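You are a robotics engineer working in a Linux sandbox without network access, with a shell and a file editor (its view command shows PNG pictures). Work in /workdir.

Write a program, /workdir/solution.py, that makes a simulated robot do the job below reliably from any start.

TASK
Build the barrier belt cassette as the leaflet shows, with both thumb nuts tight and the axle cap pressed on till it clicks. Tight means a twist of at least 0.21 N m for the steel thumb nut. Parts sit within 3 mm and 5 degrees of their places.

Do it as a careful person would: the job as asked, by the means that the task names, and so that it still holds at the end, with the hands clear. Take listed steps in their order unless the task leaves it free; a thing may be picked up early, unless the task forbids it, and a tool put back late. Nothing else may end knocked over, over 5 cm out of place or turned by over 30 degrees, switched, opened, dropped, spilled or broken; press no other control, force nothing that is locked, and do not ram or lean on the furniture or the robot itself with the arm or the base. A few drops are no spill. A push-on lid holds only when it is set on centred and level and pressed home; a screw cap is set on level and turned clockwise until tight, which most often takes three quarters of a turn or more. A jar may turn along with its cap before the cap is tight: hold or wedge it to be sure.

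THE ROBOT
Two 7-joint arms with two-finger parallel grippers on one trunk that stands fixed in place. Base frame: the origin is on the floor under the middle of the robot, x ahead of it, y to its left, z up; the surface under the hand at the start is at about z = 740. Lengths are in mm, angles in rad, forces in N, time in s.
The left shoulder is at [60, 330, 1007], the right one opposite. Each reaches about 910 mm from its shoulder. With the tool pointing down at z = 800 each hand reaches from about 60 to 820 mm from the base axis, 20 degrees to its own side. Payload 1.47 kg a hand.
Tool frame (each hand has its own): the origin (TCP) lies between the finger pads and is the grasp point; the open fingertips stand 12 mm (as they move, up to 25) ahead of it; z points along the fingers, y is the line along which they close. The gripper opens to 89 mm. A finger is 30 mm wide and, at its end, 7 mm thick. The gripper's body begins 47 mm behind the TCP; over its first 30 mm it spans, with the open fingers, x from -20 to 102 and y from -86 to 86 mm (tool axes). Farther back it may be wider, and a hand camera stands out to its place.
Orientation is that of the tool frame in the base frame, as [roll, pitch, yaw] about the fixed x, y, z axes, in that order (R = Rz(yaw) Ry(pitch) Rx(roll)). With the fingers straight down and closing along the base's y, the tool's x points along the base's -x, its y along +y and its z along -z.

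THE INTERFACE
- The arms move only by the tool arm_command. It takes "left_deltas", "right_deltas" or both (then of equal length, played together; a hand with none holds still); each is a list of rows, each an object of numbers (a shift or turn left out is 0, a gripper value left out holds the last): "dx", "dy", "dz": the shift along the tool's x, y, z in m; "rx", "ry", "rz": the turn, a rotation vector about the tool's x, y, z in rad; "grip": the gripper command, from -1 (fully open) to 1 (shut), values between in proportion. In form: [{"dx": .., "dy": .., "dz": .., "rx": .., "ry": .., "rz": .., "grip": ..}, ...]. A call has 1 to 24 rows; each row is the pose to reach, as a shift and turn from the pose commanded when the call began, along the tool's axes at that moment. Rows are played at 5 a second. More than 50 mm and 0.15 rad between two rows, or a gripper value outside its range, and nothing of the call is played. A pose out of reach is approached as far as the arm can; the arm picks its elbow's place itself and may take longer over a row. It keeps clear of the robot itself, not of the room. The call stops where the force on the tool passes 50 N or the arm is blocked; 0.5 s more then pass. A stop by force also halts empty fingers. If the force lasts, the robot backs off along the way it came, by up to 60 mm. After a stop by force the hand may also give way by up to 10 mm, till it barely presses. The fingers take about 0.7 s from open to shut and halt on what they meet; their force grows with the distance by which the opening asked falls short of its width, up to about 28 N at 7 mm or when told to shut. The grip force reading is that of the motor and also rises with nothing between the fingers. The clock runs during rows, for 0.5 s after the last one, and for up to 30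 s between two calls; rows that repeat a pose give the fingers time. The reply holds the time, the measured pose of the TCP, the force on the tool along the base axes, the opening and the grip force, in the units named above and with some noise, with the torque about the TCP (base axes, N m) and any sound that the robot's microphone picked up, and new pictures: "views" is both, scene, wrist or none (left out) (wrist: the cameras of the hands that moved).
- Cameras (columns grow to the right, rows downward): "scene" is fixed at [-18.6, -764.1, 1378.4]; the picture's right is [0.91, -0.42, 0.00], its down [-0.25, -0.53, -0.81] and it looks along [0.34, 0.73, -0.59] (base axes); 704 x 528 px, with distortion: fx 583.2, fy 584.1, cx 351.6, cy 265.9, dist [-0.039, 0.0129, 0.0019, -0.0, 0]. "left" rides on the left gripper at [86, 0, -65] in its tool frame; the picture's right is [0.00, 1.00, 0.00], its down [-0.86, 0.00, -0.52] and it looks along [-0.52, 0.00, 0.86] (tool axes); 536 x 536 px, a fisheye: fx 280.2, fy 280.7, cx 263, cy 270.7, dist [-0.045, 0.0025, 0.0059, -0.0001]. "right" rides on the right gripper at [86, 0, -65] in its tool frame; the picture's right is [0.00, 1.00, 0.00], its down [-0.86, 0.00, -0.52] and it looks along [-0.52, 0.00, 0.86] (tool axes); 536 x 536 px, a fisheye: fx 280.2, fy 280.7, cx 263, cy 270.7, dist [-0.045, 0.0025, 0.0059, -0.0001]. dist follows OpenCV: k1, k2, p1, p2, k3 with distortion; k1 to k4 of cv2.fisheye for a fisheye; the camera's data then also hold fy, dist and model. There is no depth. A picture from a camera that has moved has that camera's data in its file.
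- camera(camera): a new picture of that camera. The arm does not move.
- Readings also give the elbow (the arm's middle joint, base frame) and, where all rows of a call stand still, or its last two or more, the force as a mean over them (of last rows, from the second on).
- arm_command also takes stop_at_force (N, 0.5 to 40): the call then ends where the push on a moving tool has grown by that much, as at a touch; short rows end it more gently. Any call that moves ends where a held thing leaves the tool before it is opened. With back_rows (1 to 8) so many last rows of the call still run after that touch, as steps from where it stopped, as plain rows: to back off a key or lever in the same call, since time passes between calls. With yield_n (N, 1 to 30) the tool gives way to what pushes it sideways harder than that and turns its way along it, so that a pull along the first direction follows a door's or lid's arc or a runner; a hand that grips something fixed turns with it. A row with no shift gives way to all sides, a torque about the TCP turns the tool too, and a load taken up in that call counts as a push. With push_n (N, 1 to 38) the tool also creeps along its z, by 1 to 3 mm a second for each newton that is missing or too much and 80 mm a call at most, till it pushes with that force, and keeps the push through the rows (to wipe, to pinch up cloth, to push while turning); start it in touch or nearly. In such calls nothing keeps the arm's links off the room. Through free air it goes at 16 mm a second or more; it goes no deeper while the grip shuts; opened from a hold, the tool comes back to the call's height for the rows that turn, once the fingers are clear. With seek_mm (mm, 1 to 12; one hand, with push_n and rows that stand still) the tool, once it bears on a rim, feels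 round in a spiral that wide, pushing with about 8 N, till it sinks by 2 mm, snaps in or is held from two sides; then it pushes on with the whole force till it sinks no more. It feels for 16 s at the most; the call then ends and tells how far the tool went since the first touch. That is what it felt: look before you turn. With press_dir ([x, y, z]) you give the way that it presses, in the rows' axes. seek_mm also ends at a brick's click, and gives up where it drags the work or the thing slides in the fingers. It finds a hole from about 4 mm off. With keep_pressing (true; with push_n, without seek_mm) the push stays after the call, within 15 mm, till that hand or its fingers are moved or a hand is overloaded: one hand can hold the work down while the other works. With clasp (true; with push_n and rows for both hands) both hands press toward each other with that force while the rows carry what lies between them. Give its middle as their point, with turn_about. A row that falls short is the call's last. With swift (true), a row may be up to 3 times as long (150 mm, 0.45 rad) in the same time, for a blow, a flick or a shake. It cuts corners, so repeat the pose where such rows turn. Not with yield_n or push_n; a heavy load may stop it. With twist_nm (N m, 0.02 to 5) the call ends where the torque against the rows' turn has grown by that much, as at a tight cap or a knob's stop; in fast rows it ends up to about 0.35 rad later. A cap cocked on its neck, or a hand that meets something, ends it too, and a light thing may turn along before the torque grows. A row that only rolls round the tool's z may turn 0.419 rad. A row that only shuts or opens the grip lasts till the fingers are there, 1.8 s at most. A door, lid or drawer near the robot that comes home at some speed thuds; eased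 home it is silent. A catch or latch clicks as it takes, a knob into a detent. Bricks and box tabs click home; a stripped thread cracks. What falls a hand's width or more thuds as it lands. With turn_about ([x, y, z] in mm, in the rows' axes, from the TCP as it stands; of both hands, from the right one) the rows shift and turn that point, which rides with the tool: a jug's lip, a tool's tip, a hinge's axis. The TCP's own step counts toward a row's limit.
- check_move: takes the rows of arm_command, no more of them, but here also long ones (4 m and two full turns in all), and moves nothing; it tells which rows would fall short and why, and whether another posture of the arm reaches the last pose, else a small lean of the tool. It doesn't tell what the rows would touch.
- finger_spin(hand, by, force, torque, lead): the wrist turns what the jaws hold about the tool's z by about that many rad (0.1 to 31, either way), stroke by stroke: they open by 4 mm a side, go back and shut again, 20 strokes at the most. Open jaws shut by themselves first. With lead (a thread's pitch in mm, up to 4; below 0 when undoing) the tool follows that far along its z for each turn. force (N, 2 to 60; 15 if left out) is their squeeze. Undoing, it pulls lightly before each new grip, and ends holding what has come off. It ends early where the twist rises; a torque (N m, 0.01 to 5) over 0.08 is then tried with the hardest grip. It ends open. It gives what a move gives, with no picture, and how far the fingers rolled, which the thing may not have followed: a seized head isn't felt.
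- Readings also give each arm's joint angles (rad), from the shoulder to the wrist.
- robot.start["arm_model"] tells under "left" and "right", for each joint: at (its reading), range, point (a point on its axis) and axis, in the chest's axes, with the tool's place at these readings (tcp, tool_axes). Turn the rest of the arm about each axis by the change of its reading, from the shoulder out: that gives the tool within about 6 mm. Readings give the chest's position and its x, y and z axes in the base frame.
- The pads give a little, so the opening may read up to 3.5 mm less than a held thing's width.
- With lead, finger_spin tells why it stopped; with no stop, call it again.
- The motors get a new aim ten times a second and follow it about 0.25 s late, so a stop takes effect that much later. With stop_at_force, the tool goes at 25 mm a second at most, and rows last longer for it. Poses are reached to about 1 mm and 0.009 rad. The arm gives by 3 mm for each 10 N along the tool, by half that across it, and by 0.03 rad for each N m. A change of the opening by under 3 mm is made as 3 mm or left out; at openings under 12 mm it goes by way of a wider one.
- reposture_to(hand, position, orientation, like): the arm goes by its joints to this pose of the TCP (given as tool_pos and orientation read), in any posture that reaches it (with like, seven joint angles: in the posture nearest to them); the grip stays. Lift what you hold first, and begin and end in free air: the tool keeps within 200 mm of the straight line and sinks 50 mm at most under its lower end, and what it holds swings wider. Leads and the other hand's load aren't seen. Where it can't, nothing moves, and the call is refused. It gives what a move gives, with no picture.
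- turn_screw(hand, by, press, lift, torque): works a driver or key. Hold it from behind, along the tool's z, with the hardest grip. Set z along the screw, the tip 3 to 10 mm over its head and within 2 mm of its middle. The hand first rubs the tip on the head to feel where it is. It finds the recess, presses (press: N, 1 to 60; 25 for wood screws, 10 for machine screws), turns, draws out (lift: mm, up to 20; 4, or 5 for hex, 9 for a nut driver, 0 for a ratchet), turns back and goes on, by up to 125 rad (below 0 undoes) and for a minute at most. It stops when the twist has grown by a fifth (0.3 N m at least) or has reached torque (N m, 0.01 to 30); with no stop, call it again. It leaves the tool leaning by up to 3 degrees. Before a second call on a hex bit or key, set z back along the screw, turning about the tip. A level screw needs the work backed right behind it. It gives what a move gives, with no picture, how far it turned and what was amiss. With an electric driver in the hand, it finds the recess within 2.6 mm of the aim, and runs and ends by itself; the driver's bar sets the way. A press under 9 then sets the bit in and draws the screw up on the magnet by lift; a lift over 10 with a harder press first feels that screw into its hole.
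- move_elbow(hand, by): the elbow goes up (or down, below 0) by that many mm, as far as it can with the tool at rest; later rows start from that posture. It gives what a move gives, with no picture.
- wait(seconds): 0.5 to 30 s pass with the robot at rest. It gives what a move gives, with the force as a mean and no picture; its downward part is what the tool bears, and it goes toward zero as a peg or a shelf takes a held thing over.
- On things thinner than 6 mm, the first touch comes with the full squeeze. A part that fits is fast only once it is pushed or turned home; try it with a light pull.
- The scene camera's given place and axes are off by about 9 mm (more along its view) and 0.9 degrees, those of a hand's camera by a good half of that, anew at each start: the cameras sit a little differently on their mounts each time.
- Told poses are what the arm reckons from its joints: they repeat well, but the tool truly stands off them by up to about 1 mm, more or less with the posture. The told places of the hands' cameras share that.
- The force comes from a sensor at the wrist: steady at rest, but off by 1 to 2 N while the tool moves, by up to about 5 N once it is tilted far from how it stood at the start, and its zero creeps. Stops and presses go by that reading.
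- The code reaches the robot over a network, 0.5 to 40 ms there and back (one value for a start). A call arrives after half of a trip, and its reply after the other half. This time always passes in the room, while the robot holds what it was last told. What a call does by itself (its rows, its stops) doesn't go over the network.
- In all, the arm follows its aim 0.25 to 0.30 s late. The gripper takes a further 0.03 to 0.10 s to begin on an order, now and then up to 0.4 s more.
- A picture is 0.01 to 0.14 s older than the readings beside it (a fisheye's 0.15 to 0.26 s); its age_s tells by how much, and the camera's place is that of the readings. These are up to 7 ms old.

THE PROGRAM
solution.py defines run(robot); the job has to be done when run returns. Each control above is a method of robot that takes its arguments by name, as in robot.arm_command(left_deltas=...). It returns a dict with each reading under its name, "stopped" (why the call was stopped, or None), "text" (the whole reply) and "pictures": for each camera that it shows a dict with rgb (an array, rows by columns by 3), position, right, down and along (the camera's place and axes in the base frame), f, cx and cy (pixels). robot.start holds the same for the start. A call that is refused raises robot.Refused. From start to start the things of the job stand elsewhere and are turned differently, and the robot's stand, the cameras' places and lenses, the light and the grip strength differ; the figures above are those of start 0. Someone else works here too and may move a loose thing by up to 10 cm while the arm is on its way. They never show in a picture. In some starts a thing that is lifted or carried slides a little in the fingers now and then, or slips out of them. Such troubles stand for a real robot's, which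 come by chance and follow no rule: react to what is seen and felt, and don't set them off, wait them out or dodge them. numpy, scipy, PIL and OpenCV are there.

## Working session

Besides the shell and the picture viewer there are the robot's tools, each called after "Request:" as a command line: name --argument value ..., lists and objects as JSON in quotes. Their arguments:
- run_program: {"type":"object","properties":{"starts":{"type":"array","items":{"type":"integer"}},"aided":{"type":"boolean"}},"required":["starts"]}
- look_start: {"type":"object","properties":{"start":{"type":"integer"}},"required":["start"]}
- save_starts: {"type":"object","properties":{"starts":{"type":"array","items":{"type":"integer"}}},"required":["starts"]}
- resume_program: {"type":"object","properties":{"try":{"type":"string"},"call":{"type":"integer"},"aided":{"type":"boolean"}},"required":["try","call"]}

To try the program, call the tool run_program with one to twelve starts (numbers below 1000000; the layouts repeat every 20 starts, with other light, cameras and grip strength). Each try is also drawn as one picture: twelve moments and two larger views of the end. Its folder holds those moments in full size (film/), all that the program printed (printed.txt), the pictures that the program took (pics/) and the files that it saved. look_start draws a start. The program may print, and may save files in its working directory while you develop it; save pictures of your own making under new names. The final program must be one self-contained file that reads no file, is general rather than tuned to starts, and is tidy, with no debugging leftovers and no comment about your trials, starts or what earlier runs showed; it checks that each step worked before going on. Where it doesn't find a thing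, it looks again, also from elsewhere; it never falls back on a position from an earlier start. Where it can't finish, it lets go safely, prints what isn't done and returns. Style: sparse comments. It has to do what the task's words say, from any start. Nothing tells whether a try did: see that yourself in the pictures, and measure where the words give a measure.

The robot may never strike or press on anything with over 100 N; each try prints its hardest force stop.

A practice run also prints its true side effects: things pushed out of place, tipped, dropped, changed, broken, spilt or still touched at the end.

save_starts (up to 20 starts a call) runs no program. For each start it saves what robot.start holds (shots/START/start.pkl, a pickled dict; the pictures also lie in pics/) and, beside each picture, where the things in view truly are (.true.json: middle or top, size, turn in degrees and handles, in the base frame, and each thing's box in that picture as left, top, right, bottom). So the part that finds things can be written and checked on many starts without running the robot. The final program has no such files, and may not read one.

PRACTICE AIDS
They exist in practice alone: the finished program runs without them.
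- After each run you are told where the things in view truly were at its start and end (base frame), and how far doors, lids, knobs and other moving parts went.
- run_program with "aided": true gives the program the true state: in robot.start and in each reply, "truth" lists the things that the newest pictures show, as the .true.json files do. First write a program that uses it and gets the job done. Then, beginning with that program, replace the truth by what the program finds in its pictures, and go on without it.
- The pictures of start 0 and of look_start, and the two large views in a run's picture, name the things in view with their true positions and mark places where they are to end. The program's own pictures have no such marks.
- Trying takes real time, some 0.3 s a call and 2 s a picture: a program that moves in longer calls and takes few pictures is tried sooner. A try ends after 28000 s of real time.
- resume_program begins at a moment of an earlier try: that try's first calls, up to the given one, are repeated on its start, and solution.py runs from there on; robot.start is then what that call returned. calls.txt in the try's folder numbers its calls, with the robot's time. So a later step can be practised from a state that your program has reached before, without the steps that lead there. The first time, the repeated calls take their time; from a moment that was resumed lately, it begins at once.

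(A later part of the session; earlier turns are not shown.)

View /workdir/v/scenes0.png

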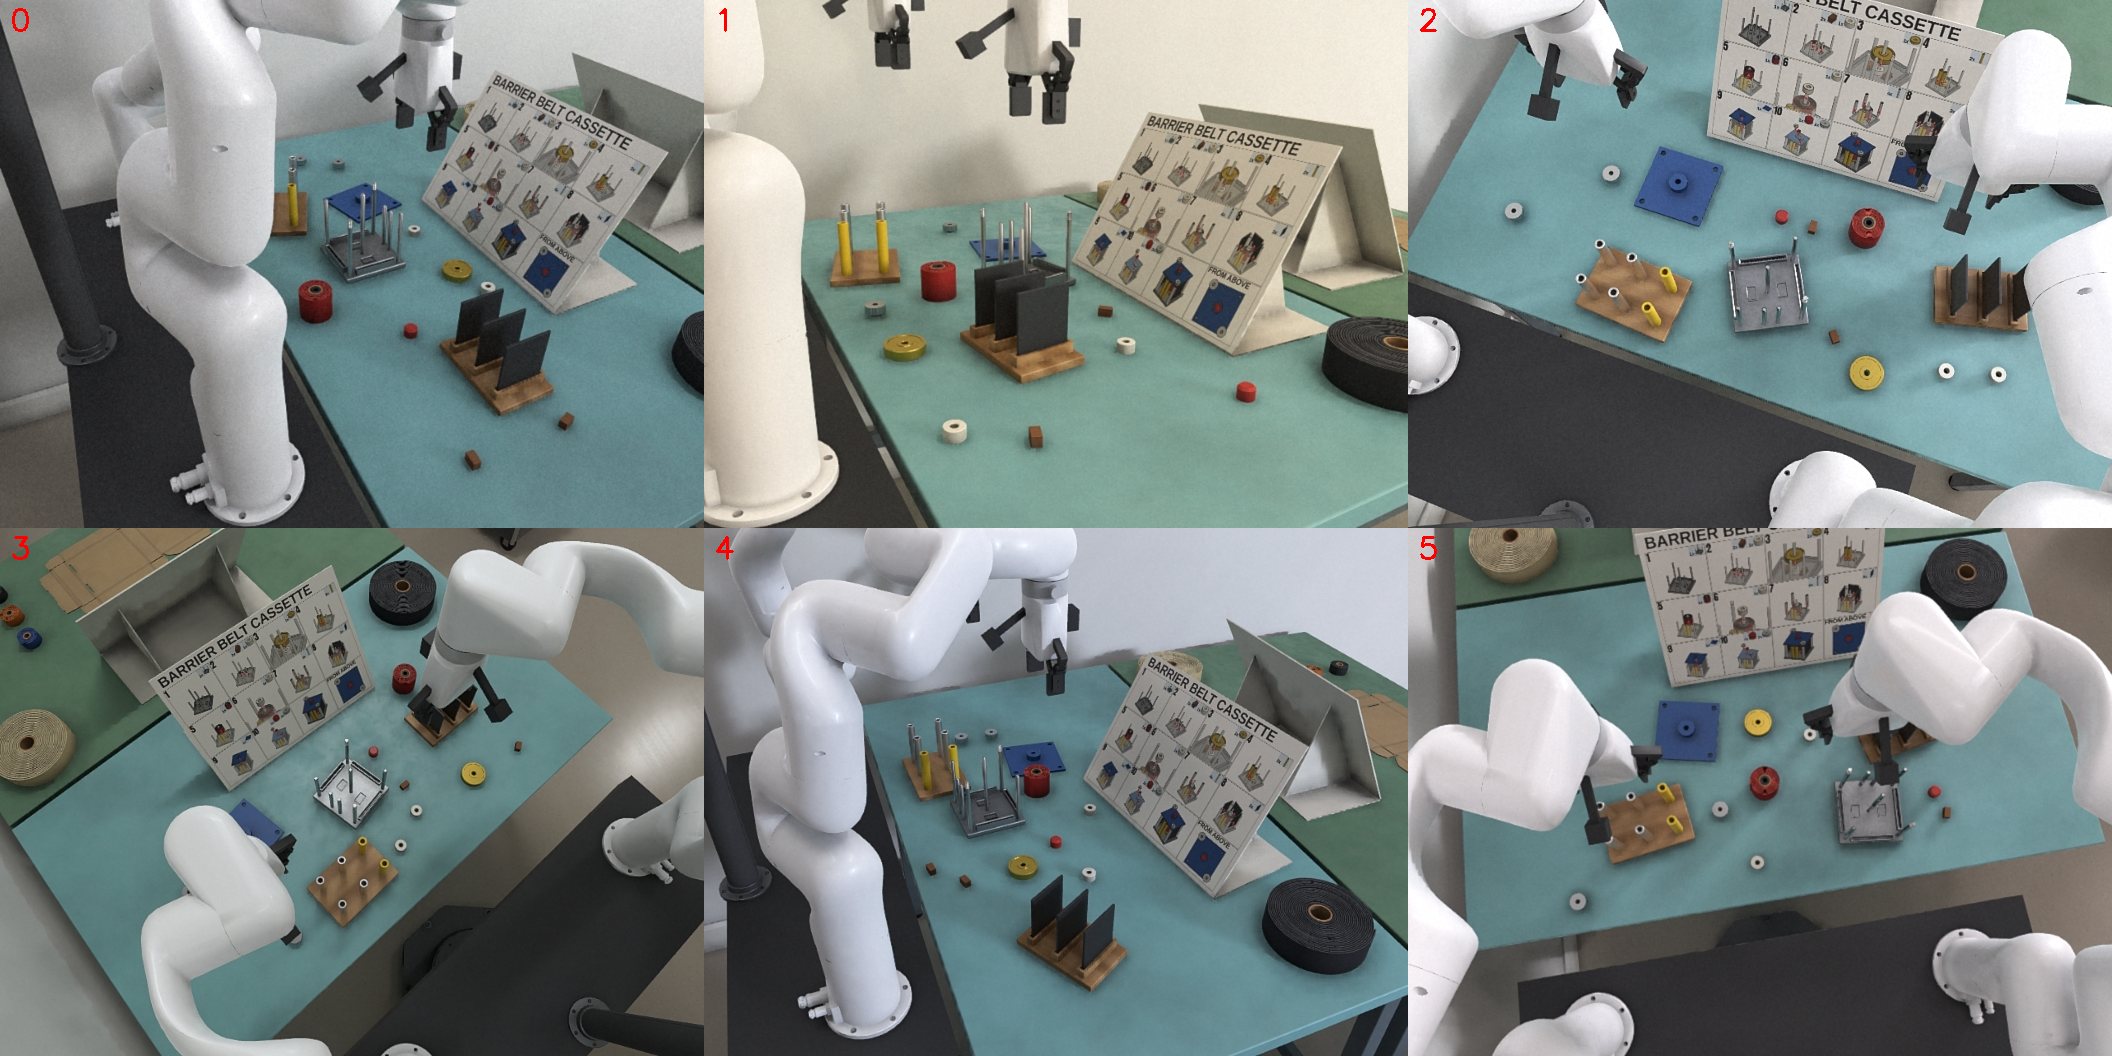

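View /workdir/v/scenes1.png

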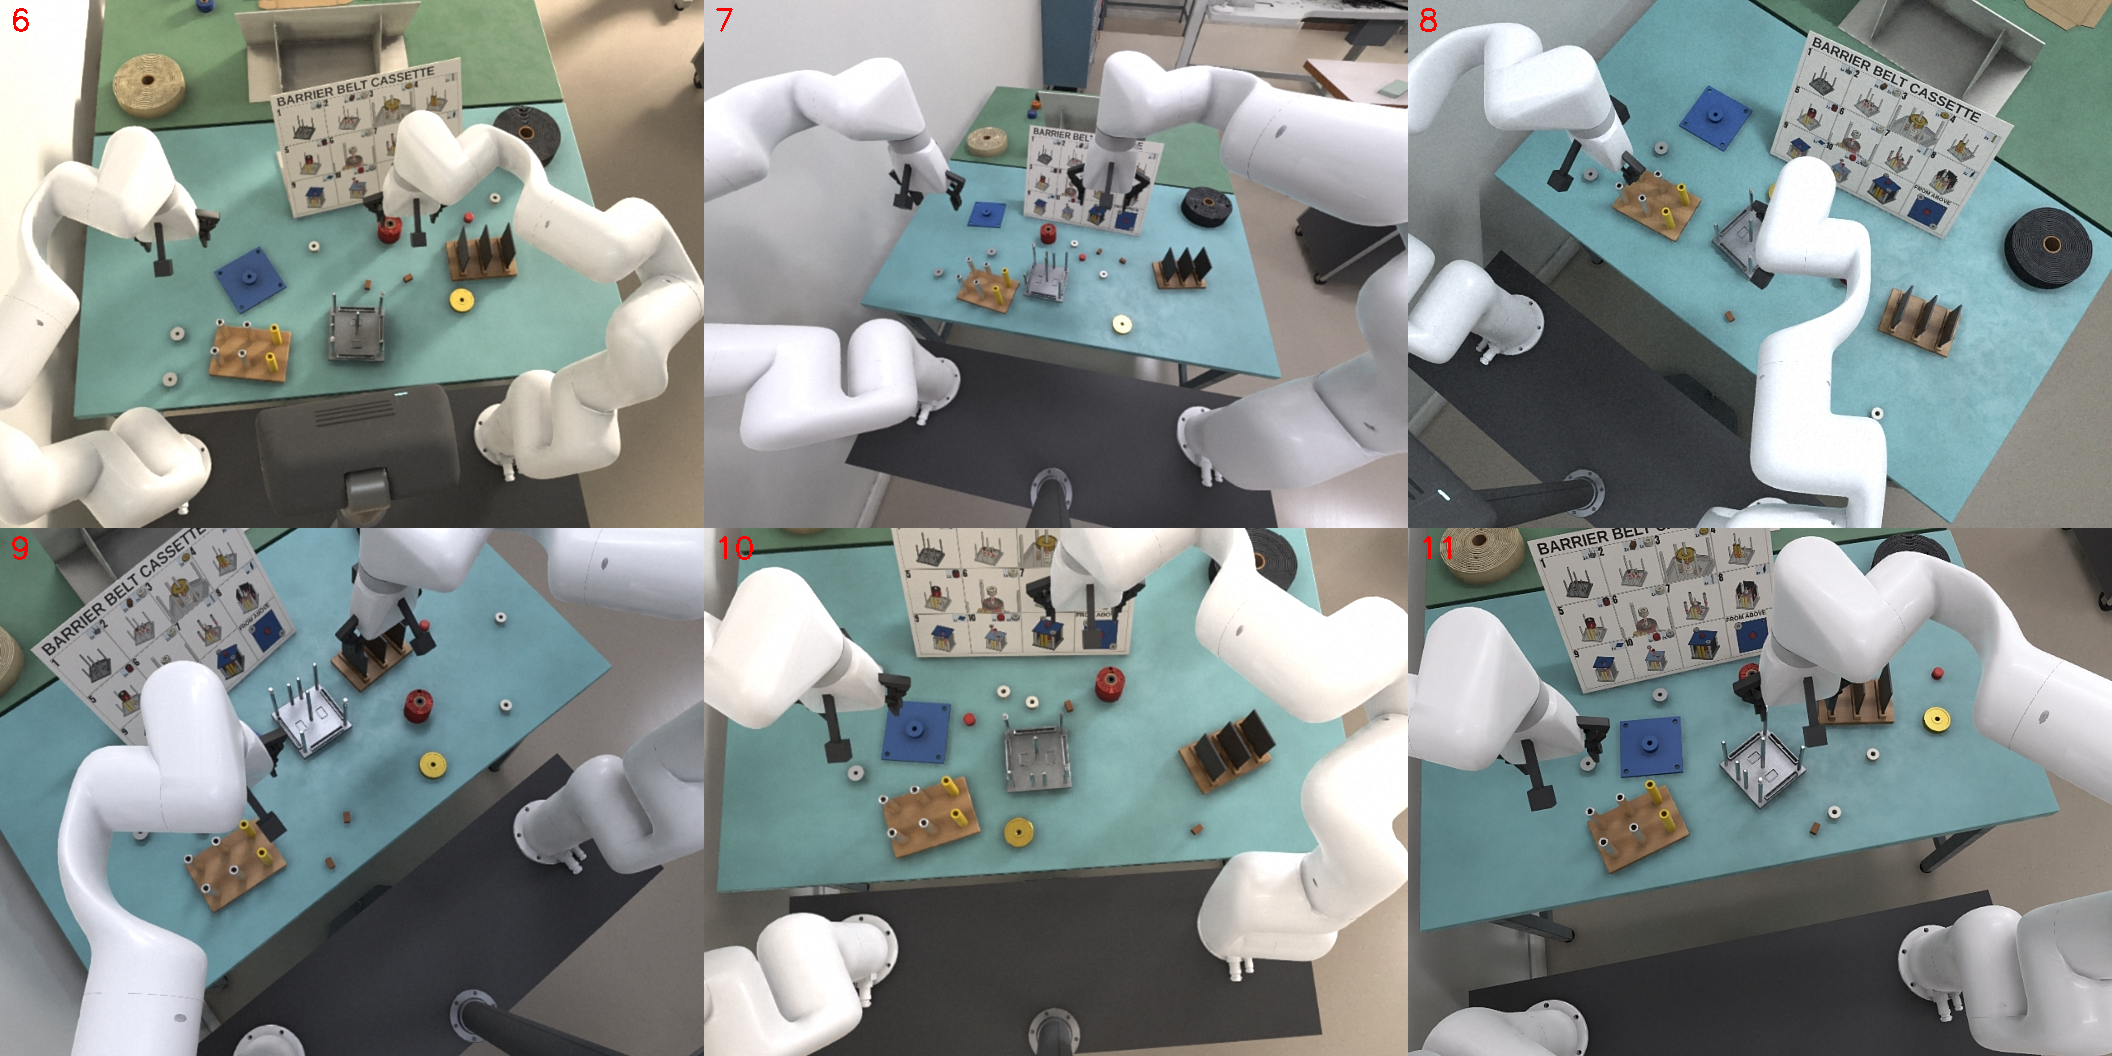

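View /workdir/v/scenes2.png

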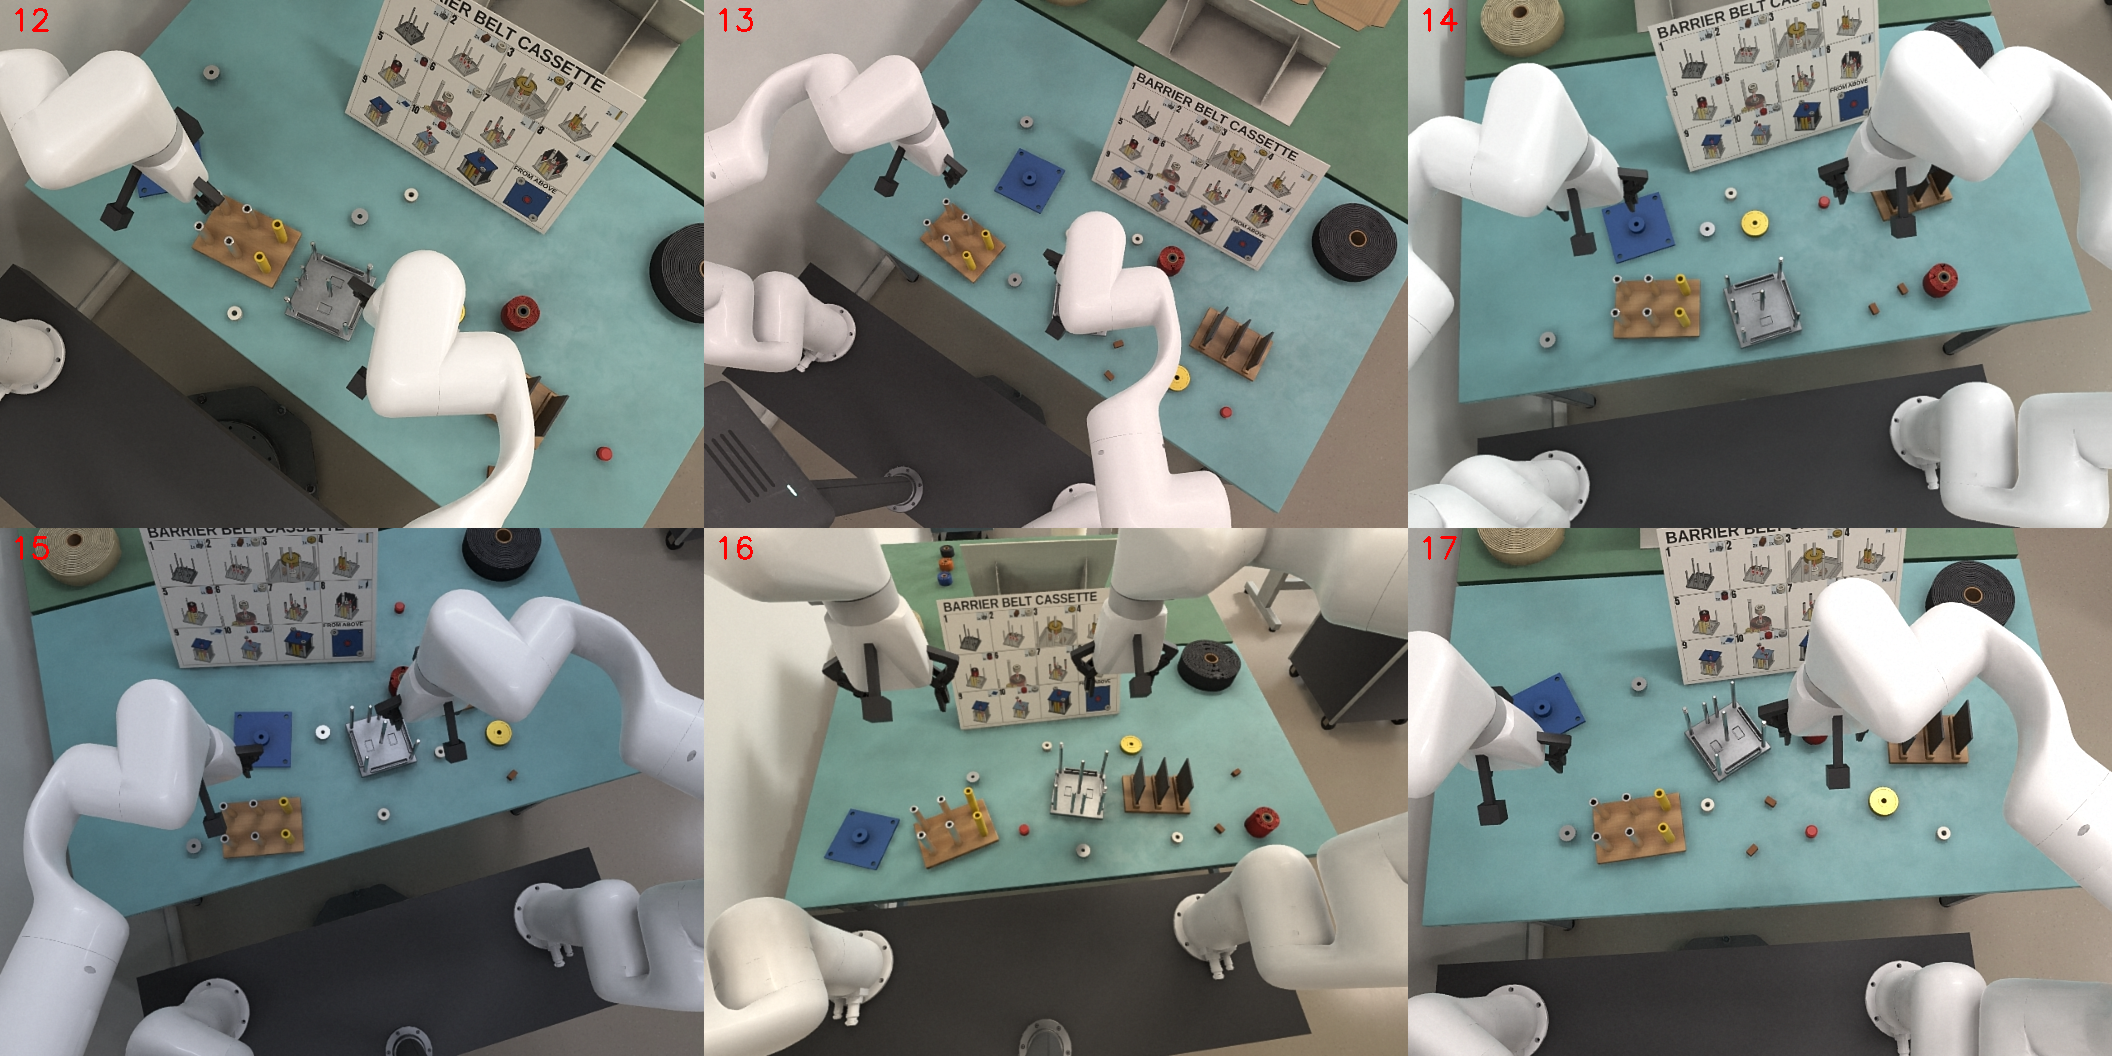

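```bash
cd /workdir; python3 -c "
import json,glob,pickle,numpy as np
for s in range(20):
    th={}
    for c in ['scene','right','left']:
        for t in json.load(open(f'shots/{s}/pics/000_{c}.true.json'))['things']:
            th[(t['name'],tuple(t['centre']))]=t
    st=pickle.load(open(f'shots/{s}/start.pkl','rb'))
    b=[t for t in th.values() if t['name']=='cassette base'][0]
    allp=np.array([t['centre'] for t in th.values()])
    print(s,len(th),b['centre'],b['yaw'],'range',allp.min(0)[:2],allp.max(0)[:2],st['left_tool_pos'],st['right_tool_pos'],st['chest position'],st['chest axes'][0],st['arm_model']['left']['point'][0])
    print('   ',st['left_joint angles'],st['right_joint angles'],st['left_orientation'],st['right_orientation'], st['pictures']['right']['f'],st['pictures']['right']['rgb'].shape,st['pictures']['right']['position']-np.array(st['right_tool_pos']),st['pictures']['right']['along'])
"
```

```text
0 16 [385.0, 31.0, 809.0] 91.0 range [ 249. -430.] [538. 305.] [487.1, 364.0, 1069.2] [462.6, -14.2, 996.9] [-0.0, 0.1, 1007.0] [1.0, 0.0004, 0.0] [60.0, 330.0, 0.0]
    [-1.916, -1.093, 1.037, 1.845, 0.934, 1.888, 2.283] [0.361, 0.127, 0.321, 1.81, -0.042, 1.211, -2.449] [-3.14, 0.0, 3.14] [3.14, 0.0, -3.138] 280.2 (536, 536, 3) [-86.4  -0.4  64.5] [ 0.5178  0.0022 -0.8555]
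1 16 [504.0, 40.0, 809.0] -166.0 range [ 239. -381.] [549. 281.] [367.3, 281.7, 1085.5] [454.0, -90.4, 1034.5] [-0.1, -0.1, 1007.0] [1.0, 0.0004, 0.0] [60.0, 330.0, 0.0]
    [1.159, -0.787, -0.641, 2.189, -0.438, 1.627, -2.492] [0.473, -0.059, 0.072, 1.915, 0.003, 1.288, -2.599] [-3.142, 0.0, -3.141] [-3.14, -0.002, -3.141] 280.2 (536, 536, 3) [-86.1   0.1  64.7] [ 5.164e-01 -2.000e-04 -8.563e-01]
2 16 [343.0, -160.0, 809.0] -63.0 range [ 236. -546.] [498. 101.] [447.4, 118.0, 1055.6] [500.1, -371.7, 990.8] [0.1, -0.0, 1006.8] [1.0, 0.0004, 0.0] [60.0, 330.0, 0.0]
    [0.719, -0.131, -0.204, 1.927, -0.028, 1.344, -2.618] [1.417, -0.559, -1.278, 2.058, -0.553, 1.306, -2.793] [3.14, 0.0, -3.141] [3.141, 0.0, -3.141] 280.2 (536, 536, 3) [-86.1   0.1  64.8] [ 5.169e-01  3.000e-04 -8.561e-01]
3 16 [548.0, 37.0, 809.0] -170.0 range [ 369. -320.] [671. 217.] [453.8, 306.9, 1033.9] [485.2, -114.3, 1056.6] [0.0, 0.0, 1007.0] [1.0, 0.0004, 0.0] [60.0, 330.0, 0.0]
    [0.923, -0.4, -0.73, 2.133, -0.272, 1.323, -2.84] [0.396, -0.01, 0.072, 1.796, 0.002, 1.354, -2.674] [-3.141, 0.0, 3.141] [3.142, 0.0, 3.141] 280.2 (536, 536, 3) [-86.2  -0.1  64.5] [ 5.182e-01 -7.000e-04 -8.552e-01]
4 16 [356.0, 41.0, 809.0] -88.0 range [ 212. -387.] [551. 269.] [448.4, 455.8, 1008.9] [462.7, -5.8, 1048.2] [-0.1, 0.1, 1007.0] [1.0, 0.0, 0.0] [60.0, 330.0, 0.0]
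    [-1.124, -0.316, 0.723, 2.157, 0.22, 1.232, 2.641] [0.456, 0.133, 0.241, 1.653, -0.031, 1.36, -2.442] [-3.141, 0.0, 3.142] [3.141, 0.0, 3.141] 280.2 (536, 536, 3) [-86.6  -0.1  64.7] [ 5.175e-01  8.000e-04 -8.557e-01]
5 16 [362.0, -212.0, 809.0] 83.0 range [ 301. -359.] [640. 261.] [419.2, 196.0, 1033.3] [434.2, -160.5, 1026.9] [-0.0, 0.0, 1006.9] [1.0, 0.0004, 0.0] [60.0, 330.0, 0.0]
    [0.672, -0.337, -0.271, 2.176, -0.094, 1.292, -2.7] [1.449, -0.384, -0.878, 2.098, -0.304, 1.309, -2.454] [3.14, 0.002, -3.142] [3.141, 0.0, 3.141] 280.2 (536, 536, 3) [-86.2   0.   64.6] [ 5.175e-01 -2.000e-04 -8.558e-01]
6 16 [302.0, -49.0, 809.0] 173.0 range [ 240. -410.] [607. 240.] [382.3, 261.7, 1096.7] [435.7, -153.7, 1012.7] [0.0, 0.1, 1007.1] [1.0, 0.0004, 0.0] [60.0, 330.0, 0.0]
    [0.892, -0.583, -0.482, 2.126, -0.257, 1.546, -2.653] [1.454, -0.353, -0.894, 2.119, -0.283, 1.262, -2.461] [-3.14, 0.0, -3.138] [3.141, -0.003, 3.141] 280.2 (536, 536, 3) [-86.2   0.   64.7] [ 0.5141  0.0017 -0.8577]
7 16 [400.0, 108.0, 809.0] 88.0 range [ 301. -345.] [573. 336.] [407.2, 365.2, 1033.7] [462.6, -16.9, 1046.6] [-0.1, 0.0, 1007.0] [1.0, 0.0004, 0.0] [60.0, 330.0, 0.0]
    [0.997, -0.726, -0.812, 2.243, -0.504, 1.463, -2.752] [0.442, 0.106, 0.232, 1.688, -0.024, 1.349, -2.464] [-3.14, 0.0, -3.14] [-3.141, 0.0, -3.14] 280.2 (536, 536, 3) [-86.3  -0.5  64.8] [ 5.154e-01  6.000e-04 -8.569e-01]
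8 16 [498.0, 49.0, 809.0] 82.0 range [ 343. -381.] [622. 322.] [386.0, 255.4, 1077.8] [456.4, -77.8, 1049.8] [0.0, -0.1, 1007.0] [1.0, 0.0004, 0.0] [60.0, 330.0, 0.0]
    [1.433, -0.829, -0.775, 2.145, -0.545, 1.644, -2.337] [0.475, -0.035, 0.089, 1.841, 0.003, 1.333, -2.578] [-3.142, 0.002, -3.14] [-3.142, 0.0, 3.142] 280.2 (536, 536, 3) [-86.4   0.   64.7] [ 0.5165  0.0011 -0.8563]
9 16 [522.0, -113.0, 809.0] 88.0 range [ 270. -580.] [566. 233.] [380.2, 93.0, 1073.1] [484.2, -241.2, 995.6] [-0.1, -0.0, 1006.9] [1.0, 0.0004, 0.0] [60.0, 330.0, 0.0]
    [0.874, -0.279, -0.202, 2.018, -0.056, 1.398, -2.452] [1.312, -0.276, -1.011, 2.101, -0.251, 1.203, -2.728] [3.142, 0.0, 3.142] [-3.139, 0.0, 3.141] 280.2 (536, 536, 3) [-86.2   0.3  64.7] [ 0.5175 -0.0033 -0.8556]
10 16 [388.0, 0.0, 809.0] -89.0 range [ 236. -402.] [528. 264.] [395.3, 239.7, 1042.9] [550.2, -87.9, 996.9] [-0.1, 0.0, 1007.0] [1.0, 0.0004, 0.0] [60.0, 330.0, 0.0]
    [1.157, -0.616, -0.681, 2.236, -0.375, 1.422, -2.515] [-0.124, 0.298, 0.677, 1.649, -0.195, 1.262, -2.55] [3.141, -0.002, 3.138] [-3.141, 0.0, -3.141] 280.2 (536, 536, 3) [-86.5   0.   64.8] [ 0.518   0.001  -0.8554]
11 16 [469.0, -107.0, 809.0] -150.0 range [ 332. -467.] [661. 203.] [422.3, 189.5, 1039.3] [439.4, -146.1, 1043.7] [-0.0, 0.1, 1007.0] [1.0, 0.0004, 0.0] [60.0, 330.0, 0.0]
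    [0.679, -0.318, -0.267, 2.145, -0.086, 1.306, -2.693] [1.454, -0.328, -0.869, 2.025, -0.257, 1.339, -2.471] [3.141, 0.0, -3.141] [-3.142, 0.002, -3.14] 280.2 (536, 536, 3) [-86.2  -0.2  63.7] [ 0.5194  0.001  -0.8546]
12 16 [449.0, -19.0, 809.0] -167.0 range [ 327. -415.] [677. 216.] [417.2, 200.4, 1018.6] [435.8, -156.1, 1004.8] [-0.1, 0.0, 1007.1] [1.0, 0.0004, 0.0] [60.0, 330.0, 0.0]
    [0.667, -0.344, -0.276, 2.225, -0.098, 1.25, -2.705] [1.452, -0.356, -0.901, 2.143, -0.293, 1.239, -2.459] [-3.142, 0.0, -3.14] [-3.141, 0.0, -3.14] 280.2 (536, 536, 3) [-86.3   0.2  64.9] [ 0.5178  0.0009 -0.8555]
13 16 [413.0, -92.0, 809.0] 117.0 range [ 322. -450.] [608. 263.] [405.2, 223.6, 1096.8] [369.9, -128.5, 1087.1] [0.1, 0.0, 1006.8] [1.0, 0.0004, 0.0] [60.0, 330.0, 0.0]
    [0.918, -0.452, -0.473, 2.047, -0.201, 1.503, -2.641] [1.052, -0.4, -0.379, 2.058, -0.143, 1.459, -2.428] [3.142, 0.0, -3.14] [3.14, -0.002, -3.138] 280.2 (536, 536, 3) [-86.2  -0.3  64.9] [ 0.5164  0.0039 -0.8564]
14 16 [323.0, -75.0, 809.0] -171.0 range [ 293. -454.] [566. 179.] [438.6, 148.1, 1047.2] [393.5, -244.8, 1079.4] [0.0, -0.1, 1006.9] [1.0, 0.0004, 0.0] [60.0, 330.0, 0.0]
    [0.703, -0.206, -0.23, 2.025, -0.047, 1.318, -2.651] [1.321, -0.703, -0.738, 2.129, -0.45, 1.571, -2.426] [-3.142, 0.0, 3.141] [-3.142, 0.002, 3.14] 280.2 (536, 536, 3) [-86.5   0.2  64.5] [ 5.202e-01 -2.000e-04 -8.541e-01]
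15 16 [483.0, -117.0, 809.0] 91.0 range [ 337. -384.] [719. 221.] [425.3, 182.3, 1014.5] [434.9, -157.8, 1021.4] [0.1, 0.1, 1007.0] [1.0, 0.0004, 0.0] [60.0, 330.0, 0.0]
    [0.677, -0.291, -0.26, 2.192, -0.079, 1.232, -2.688] [1.45, -0.37, -0.885, 2.105, -0.295, 1.292, -2.456] [3.142, 0.0, -3.141] [-3.141, -0.002, 3.14] 280.2 (536, 536, 3) [-86.    0.1  64.8] [ 0.5155 -0.0036 -0.8569]
16 16 [380.0, -125.0, 809.0] -103.0 range [ 247. -517.] [522. 217.] [361.6, 150.6, 1091.2] [426.8, -179.9, 1033.0] [-0.1, -0.0, 1007.1] [1.0, 0.0004, 0.0] [60.0, 330.0, 0.0]
    [1.07, -0.475, -0.405, 2.094, -0.182, 1.491, -2.419] [1.428, -0.468, -0.859, 2.124, -0.358, 1.349, -2.431] [-3.142, 0.0, -3.14] [-3.142, 0.0, 3.14] 280.2 (536, 536, 3) [-86.3   0.4  64.8] [ 0.518  -0.001  -0.8553]
17 16 [543.0, -56.0, 809.0] 121.0 range [ 330. -486.] [554. 170.] [410.3, 214.5, 1044.9] [420.5, -192.4, 1075.1] [0.1, 0.1, 1007.0] [1.0, 0.0004, 0.0] [60.0, 330.0, 0.0]
    [0.656, -0.393, -0.281, 2.187, -0.108, 1.333, -2.721] [1.424, -0.515, -0.815, 2.035, -0.372, 1.484, -2.433] [3.142, 0.0, -3.141] [-3.138, 0.002, -3.138] 280.2 (536, 536, 3) [-86.3  -0.4  64.5] [ 0.5183 -0.0011 -0.8553]
18 16 [516.0, -51.0, 809.0] 82.0 range [ 300. -426.] [544. 318.] [548.4, 319.7, 1021.8] [436.8, -153.4, 1030.8] [-0.2, 0.0, 1007.1] [1.0, 0.0004, 0.0] [60.0, 330.0, 0.0]
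    [1.854, -0.738, -1.405, 1.796, -0.728, 1.511, -2.583] [1.452, -0.354, -0.878, 2.072, -0.281, 1.311, -2.463] [3.141, 0.002, -3.14] [-3.141, 0.0, -3.142] 280.2 (536, 536, 3) [-86.1  -0.1  64.7] [ 0.5179  0.0018 -0.8555]
19 16 [453.0, -49.0, 809.0] 88.0 range [ 315. -470.] [547. 182.] [418.3, 198.2, 1055.6] [442.7, -134.8, 1019.9] [0.0, 0.0, 1006.9] [1.0, 0.0, 0.0] [60.0, 330.0, 0.0]
    [0.668, -0.346, -0.265, 2.121, -0.091, 1.354, -2.704] [0.946, -0.18, -0.438, 2.063, -0.08, 1.243, -2.602] [-3.14, 0.0, -3.141] [3.141, 0.0, 3.142] 280.2 (536, 536, 3) [-86.1  -0.1  64.7] [ 5.175e-01  2.000e-04 -8.557e-01]
```

```bash
cd /workdir; cat > geo.py <<'EOF'
import numpy as np, cv2, json, pickle
from scipy.spatial.transform import Rotation as Rot
def rays(cam, uv):
    uv=np.atleast_2d(np.asarray(uv,float))
    K=np.array([[cam['f'],0,cam['cx']],[0,cam['fy'],cam['cy']],[0,0,1]])
    if cam['model']=='fisheye':
        n=cv2.fisheye.undistortPoints(uv[None],K,np.array(cam['dist'],float))[0]
    else:
        n=cv2.undistortPoints(uv[None],K,np.array(cam['dist'],float))[:,0]
    R=np.array([cam['right'],cam['down'],cam['along']]).T
    d=np.c_[n,np.ones(len(n))]@R.T
    return d/np.linalg.norm(d,axis=1,keepdims=True)
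def onz(cam,uv,z):
    d=rays(cam,uv); p=np.array(cam['position'])
    return p+d*((z-p[2])/d[:,2])[:,None]
def proj(cam,P):
    P=np.asarray(P,float)
    R=np.array([cam['right'],cam['down'],cam['along']])
    q=(P-np.array(cam['position']))@R.T
    k=cam['dist']
    if cam['model']=='fisheye':
        r=np.hypot(q[...,0],q[...,1])+1e-9; th=np.arctan2(r,q[...,2]); t2=th*th
        td=th*(1+t2*(k[0]+t2*(k[1]+t2*(k[2]+t2*k[3]))))
        x=q[...,0]*td/r; y=q[...,1]*td/r
    else:
        a=q[...,0]/q[...,2]; b=q[...,1]/q[...,2]; r2=a*a+b*b
        s=1+r2*(k[0]+r2*(k[1]+r2*k[4]))
        x=a*s+2*k[2]*a*b+k[3]*(r2+2*a*a); y=b*s+k[2]*(r2+2*b*b)+2*k[3]*a*b
    return np.stack([cam['f']*x+cam['cx'],cam['fy']*y+cam['cy']],-1)
def tri(obs):
    A=np.zeros((3,3));b=np.zeros(3)
    for cam,uv in obs:
        d=rays(cam,uv)[0];M=np.eye(3)-np.outer(d,d);A+=M;b+=M@np.array(cam['position'])
    return np.linalg.solve(A,b)
def load(path):
    cam=json.load(open(path[:-4]+'.json')); cam['rgb']=cv2.imread(path)[...,::-1].copy(); return cam
def plane(cam,o,ex,ey,w,h,res):
    u,v=np.meshgrid(np.arange(int(w/res))*res-w/2,np.arange(int(h/res))*res-h/2)
    P=np.asarray(o)+u[...,None]*np.asarray(ex)+v[...,None]*np.asarray(ey)
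    m=proj(cam,P).astype(np.float32)
    return cv2.remap(cam['rgb'],m[...,0],m[...,1],cv2.INTER_CUBIC)
def save(name,rgb): cv2.imwrite(name,np.ascontiguousarray(rgb[...,::-1]) if rgb.ndim==3 else rgb)
EOF
python3 -c "
from geo import *
s=pickle.load(open('shots/0/start.pkl','rb'))['pictures']
print(onz(s['right'],[[115,287],[390,285]],740))
print(onz(s['scene'],[[420,198],[559,313]],740))
print(tri([(s['scene'],[494,71]),(s['left'],[133,415])]))
for z in (880,900,920,940,960): print(onz(s['scene'],[[494,71],[668,152]],z))
"
```

```text
[[ 600.69279928 -245.5597378   740.        ]
 [ 595.78535084  178.03800541  740.        ]]
[[ 596.62613186  202.44350618  740.        ]
 [ 611.4146682  -235.19158349  740.        ]]
[732.47889547 188.0897675  990.59043181]
[[1003.50999443  516.94637495  880.        ]
 [1016.7291787   -53.80100705  880.        ]]
[[962.49434457 465.54001962 900.        ]
 [975.18306398 -82.30417692 900.        ]]
[[ 921.47869471  414.13366428  920.        ]
 [ 933.63694927 -110.80734678  920.        ]]
[[ 880.46304486  362.72730895  940.        ]
 [ 892.09083455 -139.31051664  940.        ]]
[[ 839.447395    311.32095361  960.        ]
 [ 850.54471984 -167.8136865   960.        ]]
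```

```bash
cd /workdir; cat > mini.py <<'EOF'
import numpy as np, cv2, json
from scipy.spatial.transform import Rotation as Rot
class Arm:
    def __init__(s,robot,side):
        s.r=robot;s.side=side;st=robot.start
        s.p=np.array(st[side+'_tool_pos'],float);s.R=Rot.from_euler('xyz',st[side+'_orientation']).as_matrix()
    def go(s,p,R=None,grip=None,step=45,**kw):
        p=np.array(p,float);R=s.R if R is None else R
        p0,R0=s.p.copy(),s.R.copy()
        rv=Rot.from_matrix(R0.T@R).as_rotvec()
        n=int(max(1,np.ceil(np.linalg.norm(p-p0)/step),np.ceil(np.linalg.norm(rv)/0.14)))
        i=0
        while i<n:
            rows=[]
            for k in range(i+1,min(n,i+22)+1):
                pk=p0+(p-p0)*k/n;Rk=R0@Rot.from_rotvec(rv*k/n).as_matrix()
                d=s.R.T@(pk-s.p)/1000;w=Rot.from_matrix(s.R.T@Rk).as_rotvec()
                row=dict(zip(['dx','dy','dz','rx','ry','rz'],map(float,np.r_[d,w])))
                if grip is not None: row['grip']=grip
                rows.append(row)
            i=k
            if i==n and not kw: rows+= [rows[-1]]*2
            out=s.r.arm_command(**{s.side+'_deltas':rows},**kw)
            s.p,s.R=pk,Rk
        print(out['time_s'],s.side,np.round(p,1),out[s.side+'_tool_pos'],out['stopped'])
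        return out
    def pic(s): return s.r.camera(camera=s.side)['pictures'][s.side]
def down(yaw=0,pitch=0):
    return (Rot.from_euler('z',yaw,degrees=True)*Rot.from_euler('y',-pitch,degrees=True)).as_matrix()@np.diag([-1.,1,-1])
EOF
cat mini.py > solution.py; cat >> solution.py <<'EOF'
def run(robot):
    R=Arm(robot,'right');L=Arm(robot,'left')
    print(robot.start.keys())
    L.go([350,500,1100])
    o=np.array([598,-30,740.]);up=np.array([.44,0,.9]);n=np.array([-.9,0,.44])
    Rt=down(0,33)
    def at(v,y,dist):
        c=o+up*v+[0,y,0]+n*dist
        return c-Rt@np.array([86,0,-65])
    R.go(at(160,0,260),Rt);R.pic()
    for v in (215,130,60):
        for y in (155,52,-52,-155):
            R.go(at(v,y,155),Rt);p=R.pic()
    R.go(at(160,0,260),Rt)
    out=robot.wait(seconds=0.5)
    print(out['text'])
EOF
```

```text
(no output)
```

Request:
run_program --starts '[0]'

```text
start 0: the program ran to its end; ended at 29 s after 29 calls; force stops 0; side effects: none; picture: runs/002_start0/film.png
truly, at the start (base frame, mm): cassette base middle [385.0, 31.0, 809.0], turned 91.0 degrees; nylon bush middle [538.0, -150.0, 747.0], turned 128.0 degrees; nylon bush middle [516.0, 63.0, 747.0], turned 29.0 degrees; spring drum middle [519.0, -84.0, 747.0], turned 174.0 degrees; red belt spool middle [249.0, -76.0, 765.0], turned -55.0 degrees; brake pad middle [316.0, -426.0, 747.0], turned 177.0 degrees; brake pad middle [464.0, -430.0, 747.0], turned -71.0 degrees; corner pillar middle [293.0, 305.0, 799.0], turned -112.0 degrees; corner pillar middle [272.0, 254.0, 799.0], turned -112.0 degrees; corner pillar middle [348.0, 282.0, 799.0], turned -112.0 degrees; corner pillar middle [328.0, 231.0, 799.0], turned -112.0 degrees; belt roller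 middle [252.0, 203.0, 796.0], turned -112.0 degrees; belt roller middle [307.0, 180.0, 796.0], turned -112.0 degrees; wall panel middle [437.0, -256.0, 798.0], turned 1.0 degrees; wall panel middle [437.0, -306.0, 798.0], turned 1.0 degrees; wall panel middle [438.0, -356.0, 798.0], turned 1.0 degrees
truly, at the end (base frame, mm): cassette base middle [385.0, 31.0, 809.0], turned 91.0 degrees; nylon bush middle [538.0, -150.0, 747.0], turned 128.0 degrees; nylon bush middle [516.0, 63.0, 747.0], turned 29.0 degrees; spring drum middle [519.0, -84.0, 747.0], turned 174.0 degrees; red belt spool middle [249.0, -76.0, 765.0], turned -55.0 degrees; brake pad middle [316.0, -426.0, 747.0], turned 177.0 degrees; brake pad middle [464.0, -430.0, 747.0], turned -71.0 degrees; corner pillar middle [293.0, 305.0, 799.0], turned -112.0 degrees; corner pillar middle [272.0, 254.0, 799.0], turned -112.0 degrees; corner pillar middle [348.0, 282.0, 799.0], turned -112.0 degrees; corner pillar middle [328.0, 231.0, 799.0], turned -112.0 degrees; belt roller middle [252.0, 203.0, 796.0], turned -112.0 degrees; belt roller middle [307.0, 180.0, 796.0], turned -112.0 degrees; wall panel middle [437.0, -256.0, 798.0], turned 1.0 degrees; wall panel middle [437.0, -306.0, 798.0], turned 1.0 degrees; wall panel middle [438.0, -356.0, 798.0], turned 1.0 degrees
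dict_keys(['stopped', 'text', 'time_s', 'left_tool_pos', 'left_orientation', 'left_contact_force', 'left_torque', 'left_finger_gap', 'left_grasp_force', 'left_joint angles', 'left_elbow', 'right_tool_pos', 'right_orientation', 'right_contact_force', 'right_torque', 'right_finger_gap', 'right_grasp_force', 'right_joint angles', 'right_elbow', 'chest position', 'chest axes', 'pictures', 'arm_model'])
2.0 left [ 350.  500. 1100.] [349.6, 499.8, 1100.4] None
4.0 right [541.9 -30.  990.7] [542.0, -30.5, 990.8] None
6.0 right [660.6 125.  994. ] [660.8, 124.3, 994.0] None
7.6 right [660.6  22.  994. ] [660.3, 21.7, 993.3] None
9.2 right [660.6 -82.  994. ] [660.5, -82.6, 993.4] None
10.8 right [ 660.6 -185.   994. ] [660.3, -185.6, 994.3] None
13.4 right [623.2 125.  917.5] [623.7, 124.7, 917.5] None
15.0 right [623.2  22.  917.5] [623.4, 21.1, 917.1] None
16.6 right [623.2 -82.  917.5] [623.0, -82.5, 917.0] None
18.2 right [ 623.2 -185.   917.5] [623.2, -185.3, 917.9] None
20.8 right [592.4 125.  854.5] [592.3, 124.4, 854.1] None
22.4 right [592.4  22.  854.5] [592.2, 21.2, 854.4] None
24.0 right [592.4 -82.  854.5] [592.1, -82.4, 854.5] None
25.6 right [ 592.4 -185.   854.5] [592.1, -185.9, 854.3] None
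27.6 right [541.9 -30.  990.7] [541.4, -29.8, 990.6] None
time_s: 28.7
left_tool_pos: [349.9, 499.9, 1100.3]
left_orientation: [-3.14, 0.002, 3.14]
left_contact_force: [0.0, 0.3, 0.0]
left_mean force: [0.11, 0.2, 0.11]
left_torque: [-0.05, 0.0, 0.0]
left_finger_gap: 88.8
left_grasp_force: 0.0
left_joint angles: [-1.976, -0.969, 0.806, 2.047, 0.661, 1.822, 1.887]
left_elbow: [182.0, 142.1, 1203.1]
right_tool_pos: [541.5, -30.0, 990.4]
right_orientation: [-3.14, 0.578, 3.14]
right_contact_force: [-0.1, 0.1, -0.2]
right_mean force: [-0.01, -0.09, -0.19]
right_torque: [-0.02, -0.03, 0.01]
right_finger_gap: 88.8
right_grasp_force: 0.1
right_joint angles: [0.3, 0.04, 0.339, 2.105, -0.63, 0.613, -2.051]
right_elbow: [113.0, -295.0, 1298.0]
chest position: [-0.0, 0.1, 1007.0]
chest axes: [[1.0, 0.0, 0.0], [0.0, 1.0, 0.0], [0.0, 0.0, 1.0]]
```

```bash
cd /workdir; ls runs/002_start0 runs/002_start0/pics; head -5 runs/002_start0/calls.txt; python3 -c "
from geo import *
import glob
fs=sorted(glob.glob('runs/002_start0/pics/*right.png'))
print(fs)
o=np.array([598,-30,740.]);up=np.array([.44,0,.9])
ims=[]
fs=fs[-13:]
c=load(fs[0]); save('v/leaf_all.png',plane(c,o+up*150,[0,-1,0],-up,480,340,.4))
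k=1
for v in (215,130,60):
  ims=[]
  for y in (155,52,-52,-155):
    c=load(fs[k]);k+=1
    ims.append(plane(c,o+up*v+[0,y,0],[0,-1,0],-up,140,120,.16))
  save(f'v/leaf_{v}.png',np.vstack([np.hstack(ims[:2]),np.hstack(ims[2:])]))
"
```

```text
runs/002_start0:
calls.txt
film
film.png
pics
printed.txt
solution.py

runs/002_start0/pics:
000_left.json
000_left.png
000_right.json
000_right.png
000_scene.json
000_scene.png
003_right.json
003_right.png
006_right.json
006_right.png
008_right.json
008_right.png
010_right.json
010_right.png
012_right.json
012_right.png
015_right.json
015_right.png
017_right.json
017_right.png
019_right.json
019_right.png
021_right.json
021_right.png
024_right.json
024_right.png
026_right.json
026_right.png
028_right.json
028_right.png
030_right.json
030_right.png
1 2.0 s arm_command
2 4.0 s arm_command
3 4.0 s camera
4 6.0 s arm_command
5 6.0 s camera
['runs/002_start0/pics/000_right.png', 'runs/002_start0/pics/003_right.png', 'runs/002_start0/pics/006_right.png', 'runs/002_start0/pics/008_right.png', 'runs/002_start0/pics/010_right.png', 'runs/002_start0/pics/012_right.png', 'runs/002_start0/pics/015_right.png', 'runs/002_start0/pics/017_right.png', 'runs/002_start0/pics/019_right.png', 'runs/002_start0/pics/021_right.png', 'runs/002_start0/pics/024_right.png', 'runs/002_start0/pics/026_right.png', 'runs/002_start0/pics/028_right.png', 'runs/002_start0/pics/030_right.png']
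```

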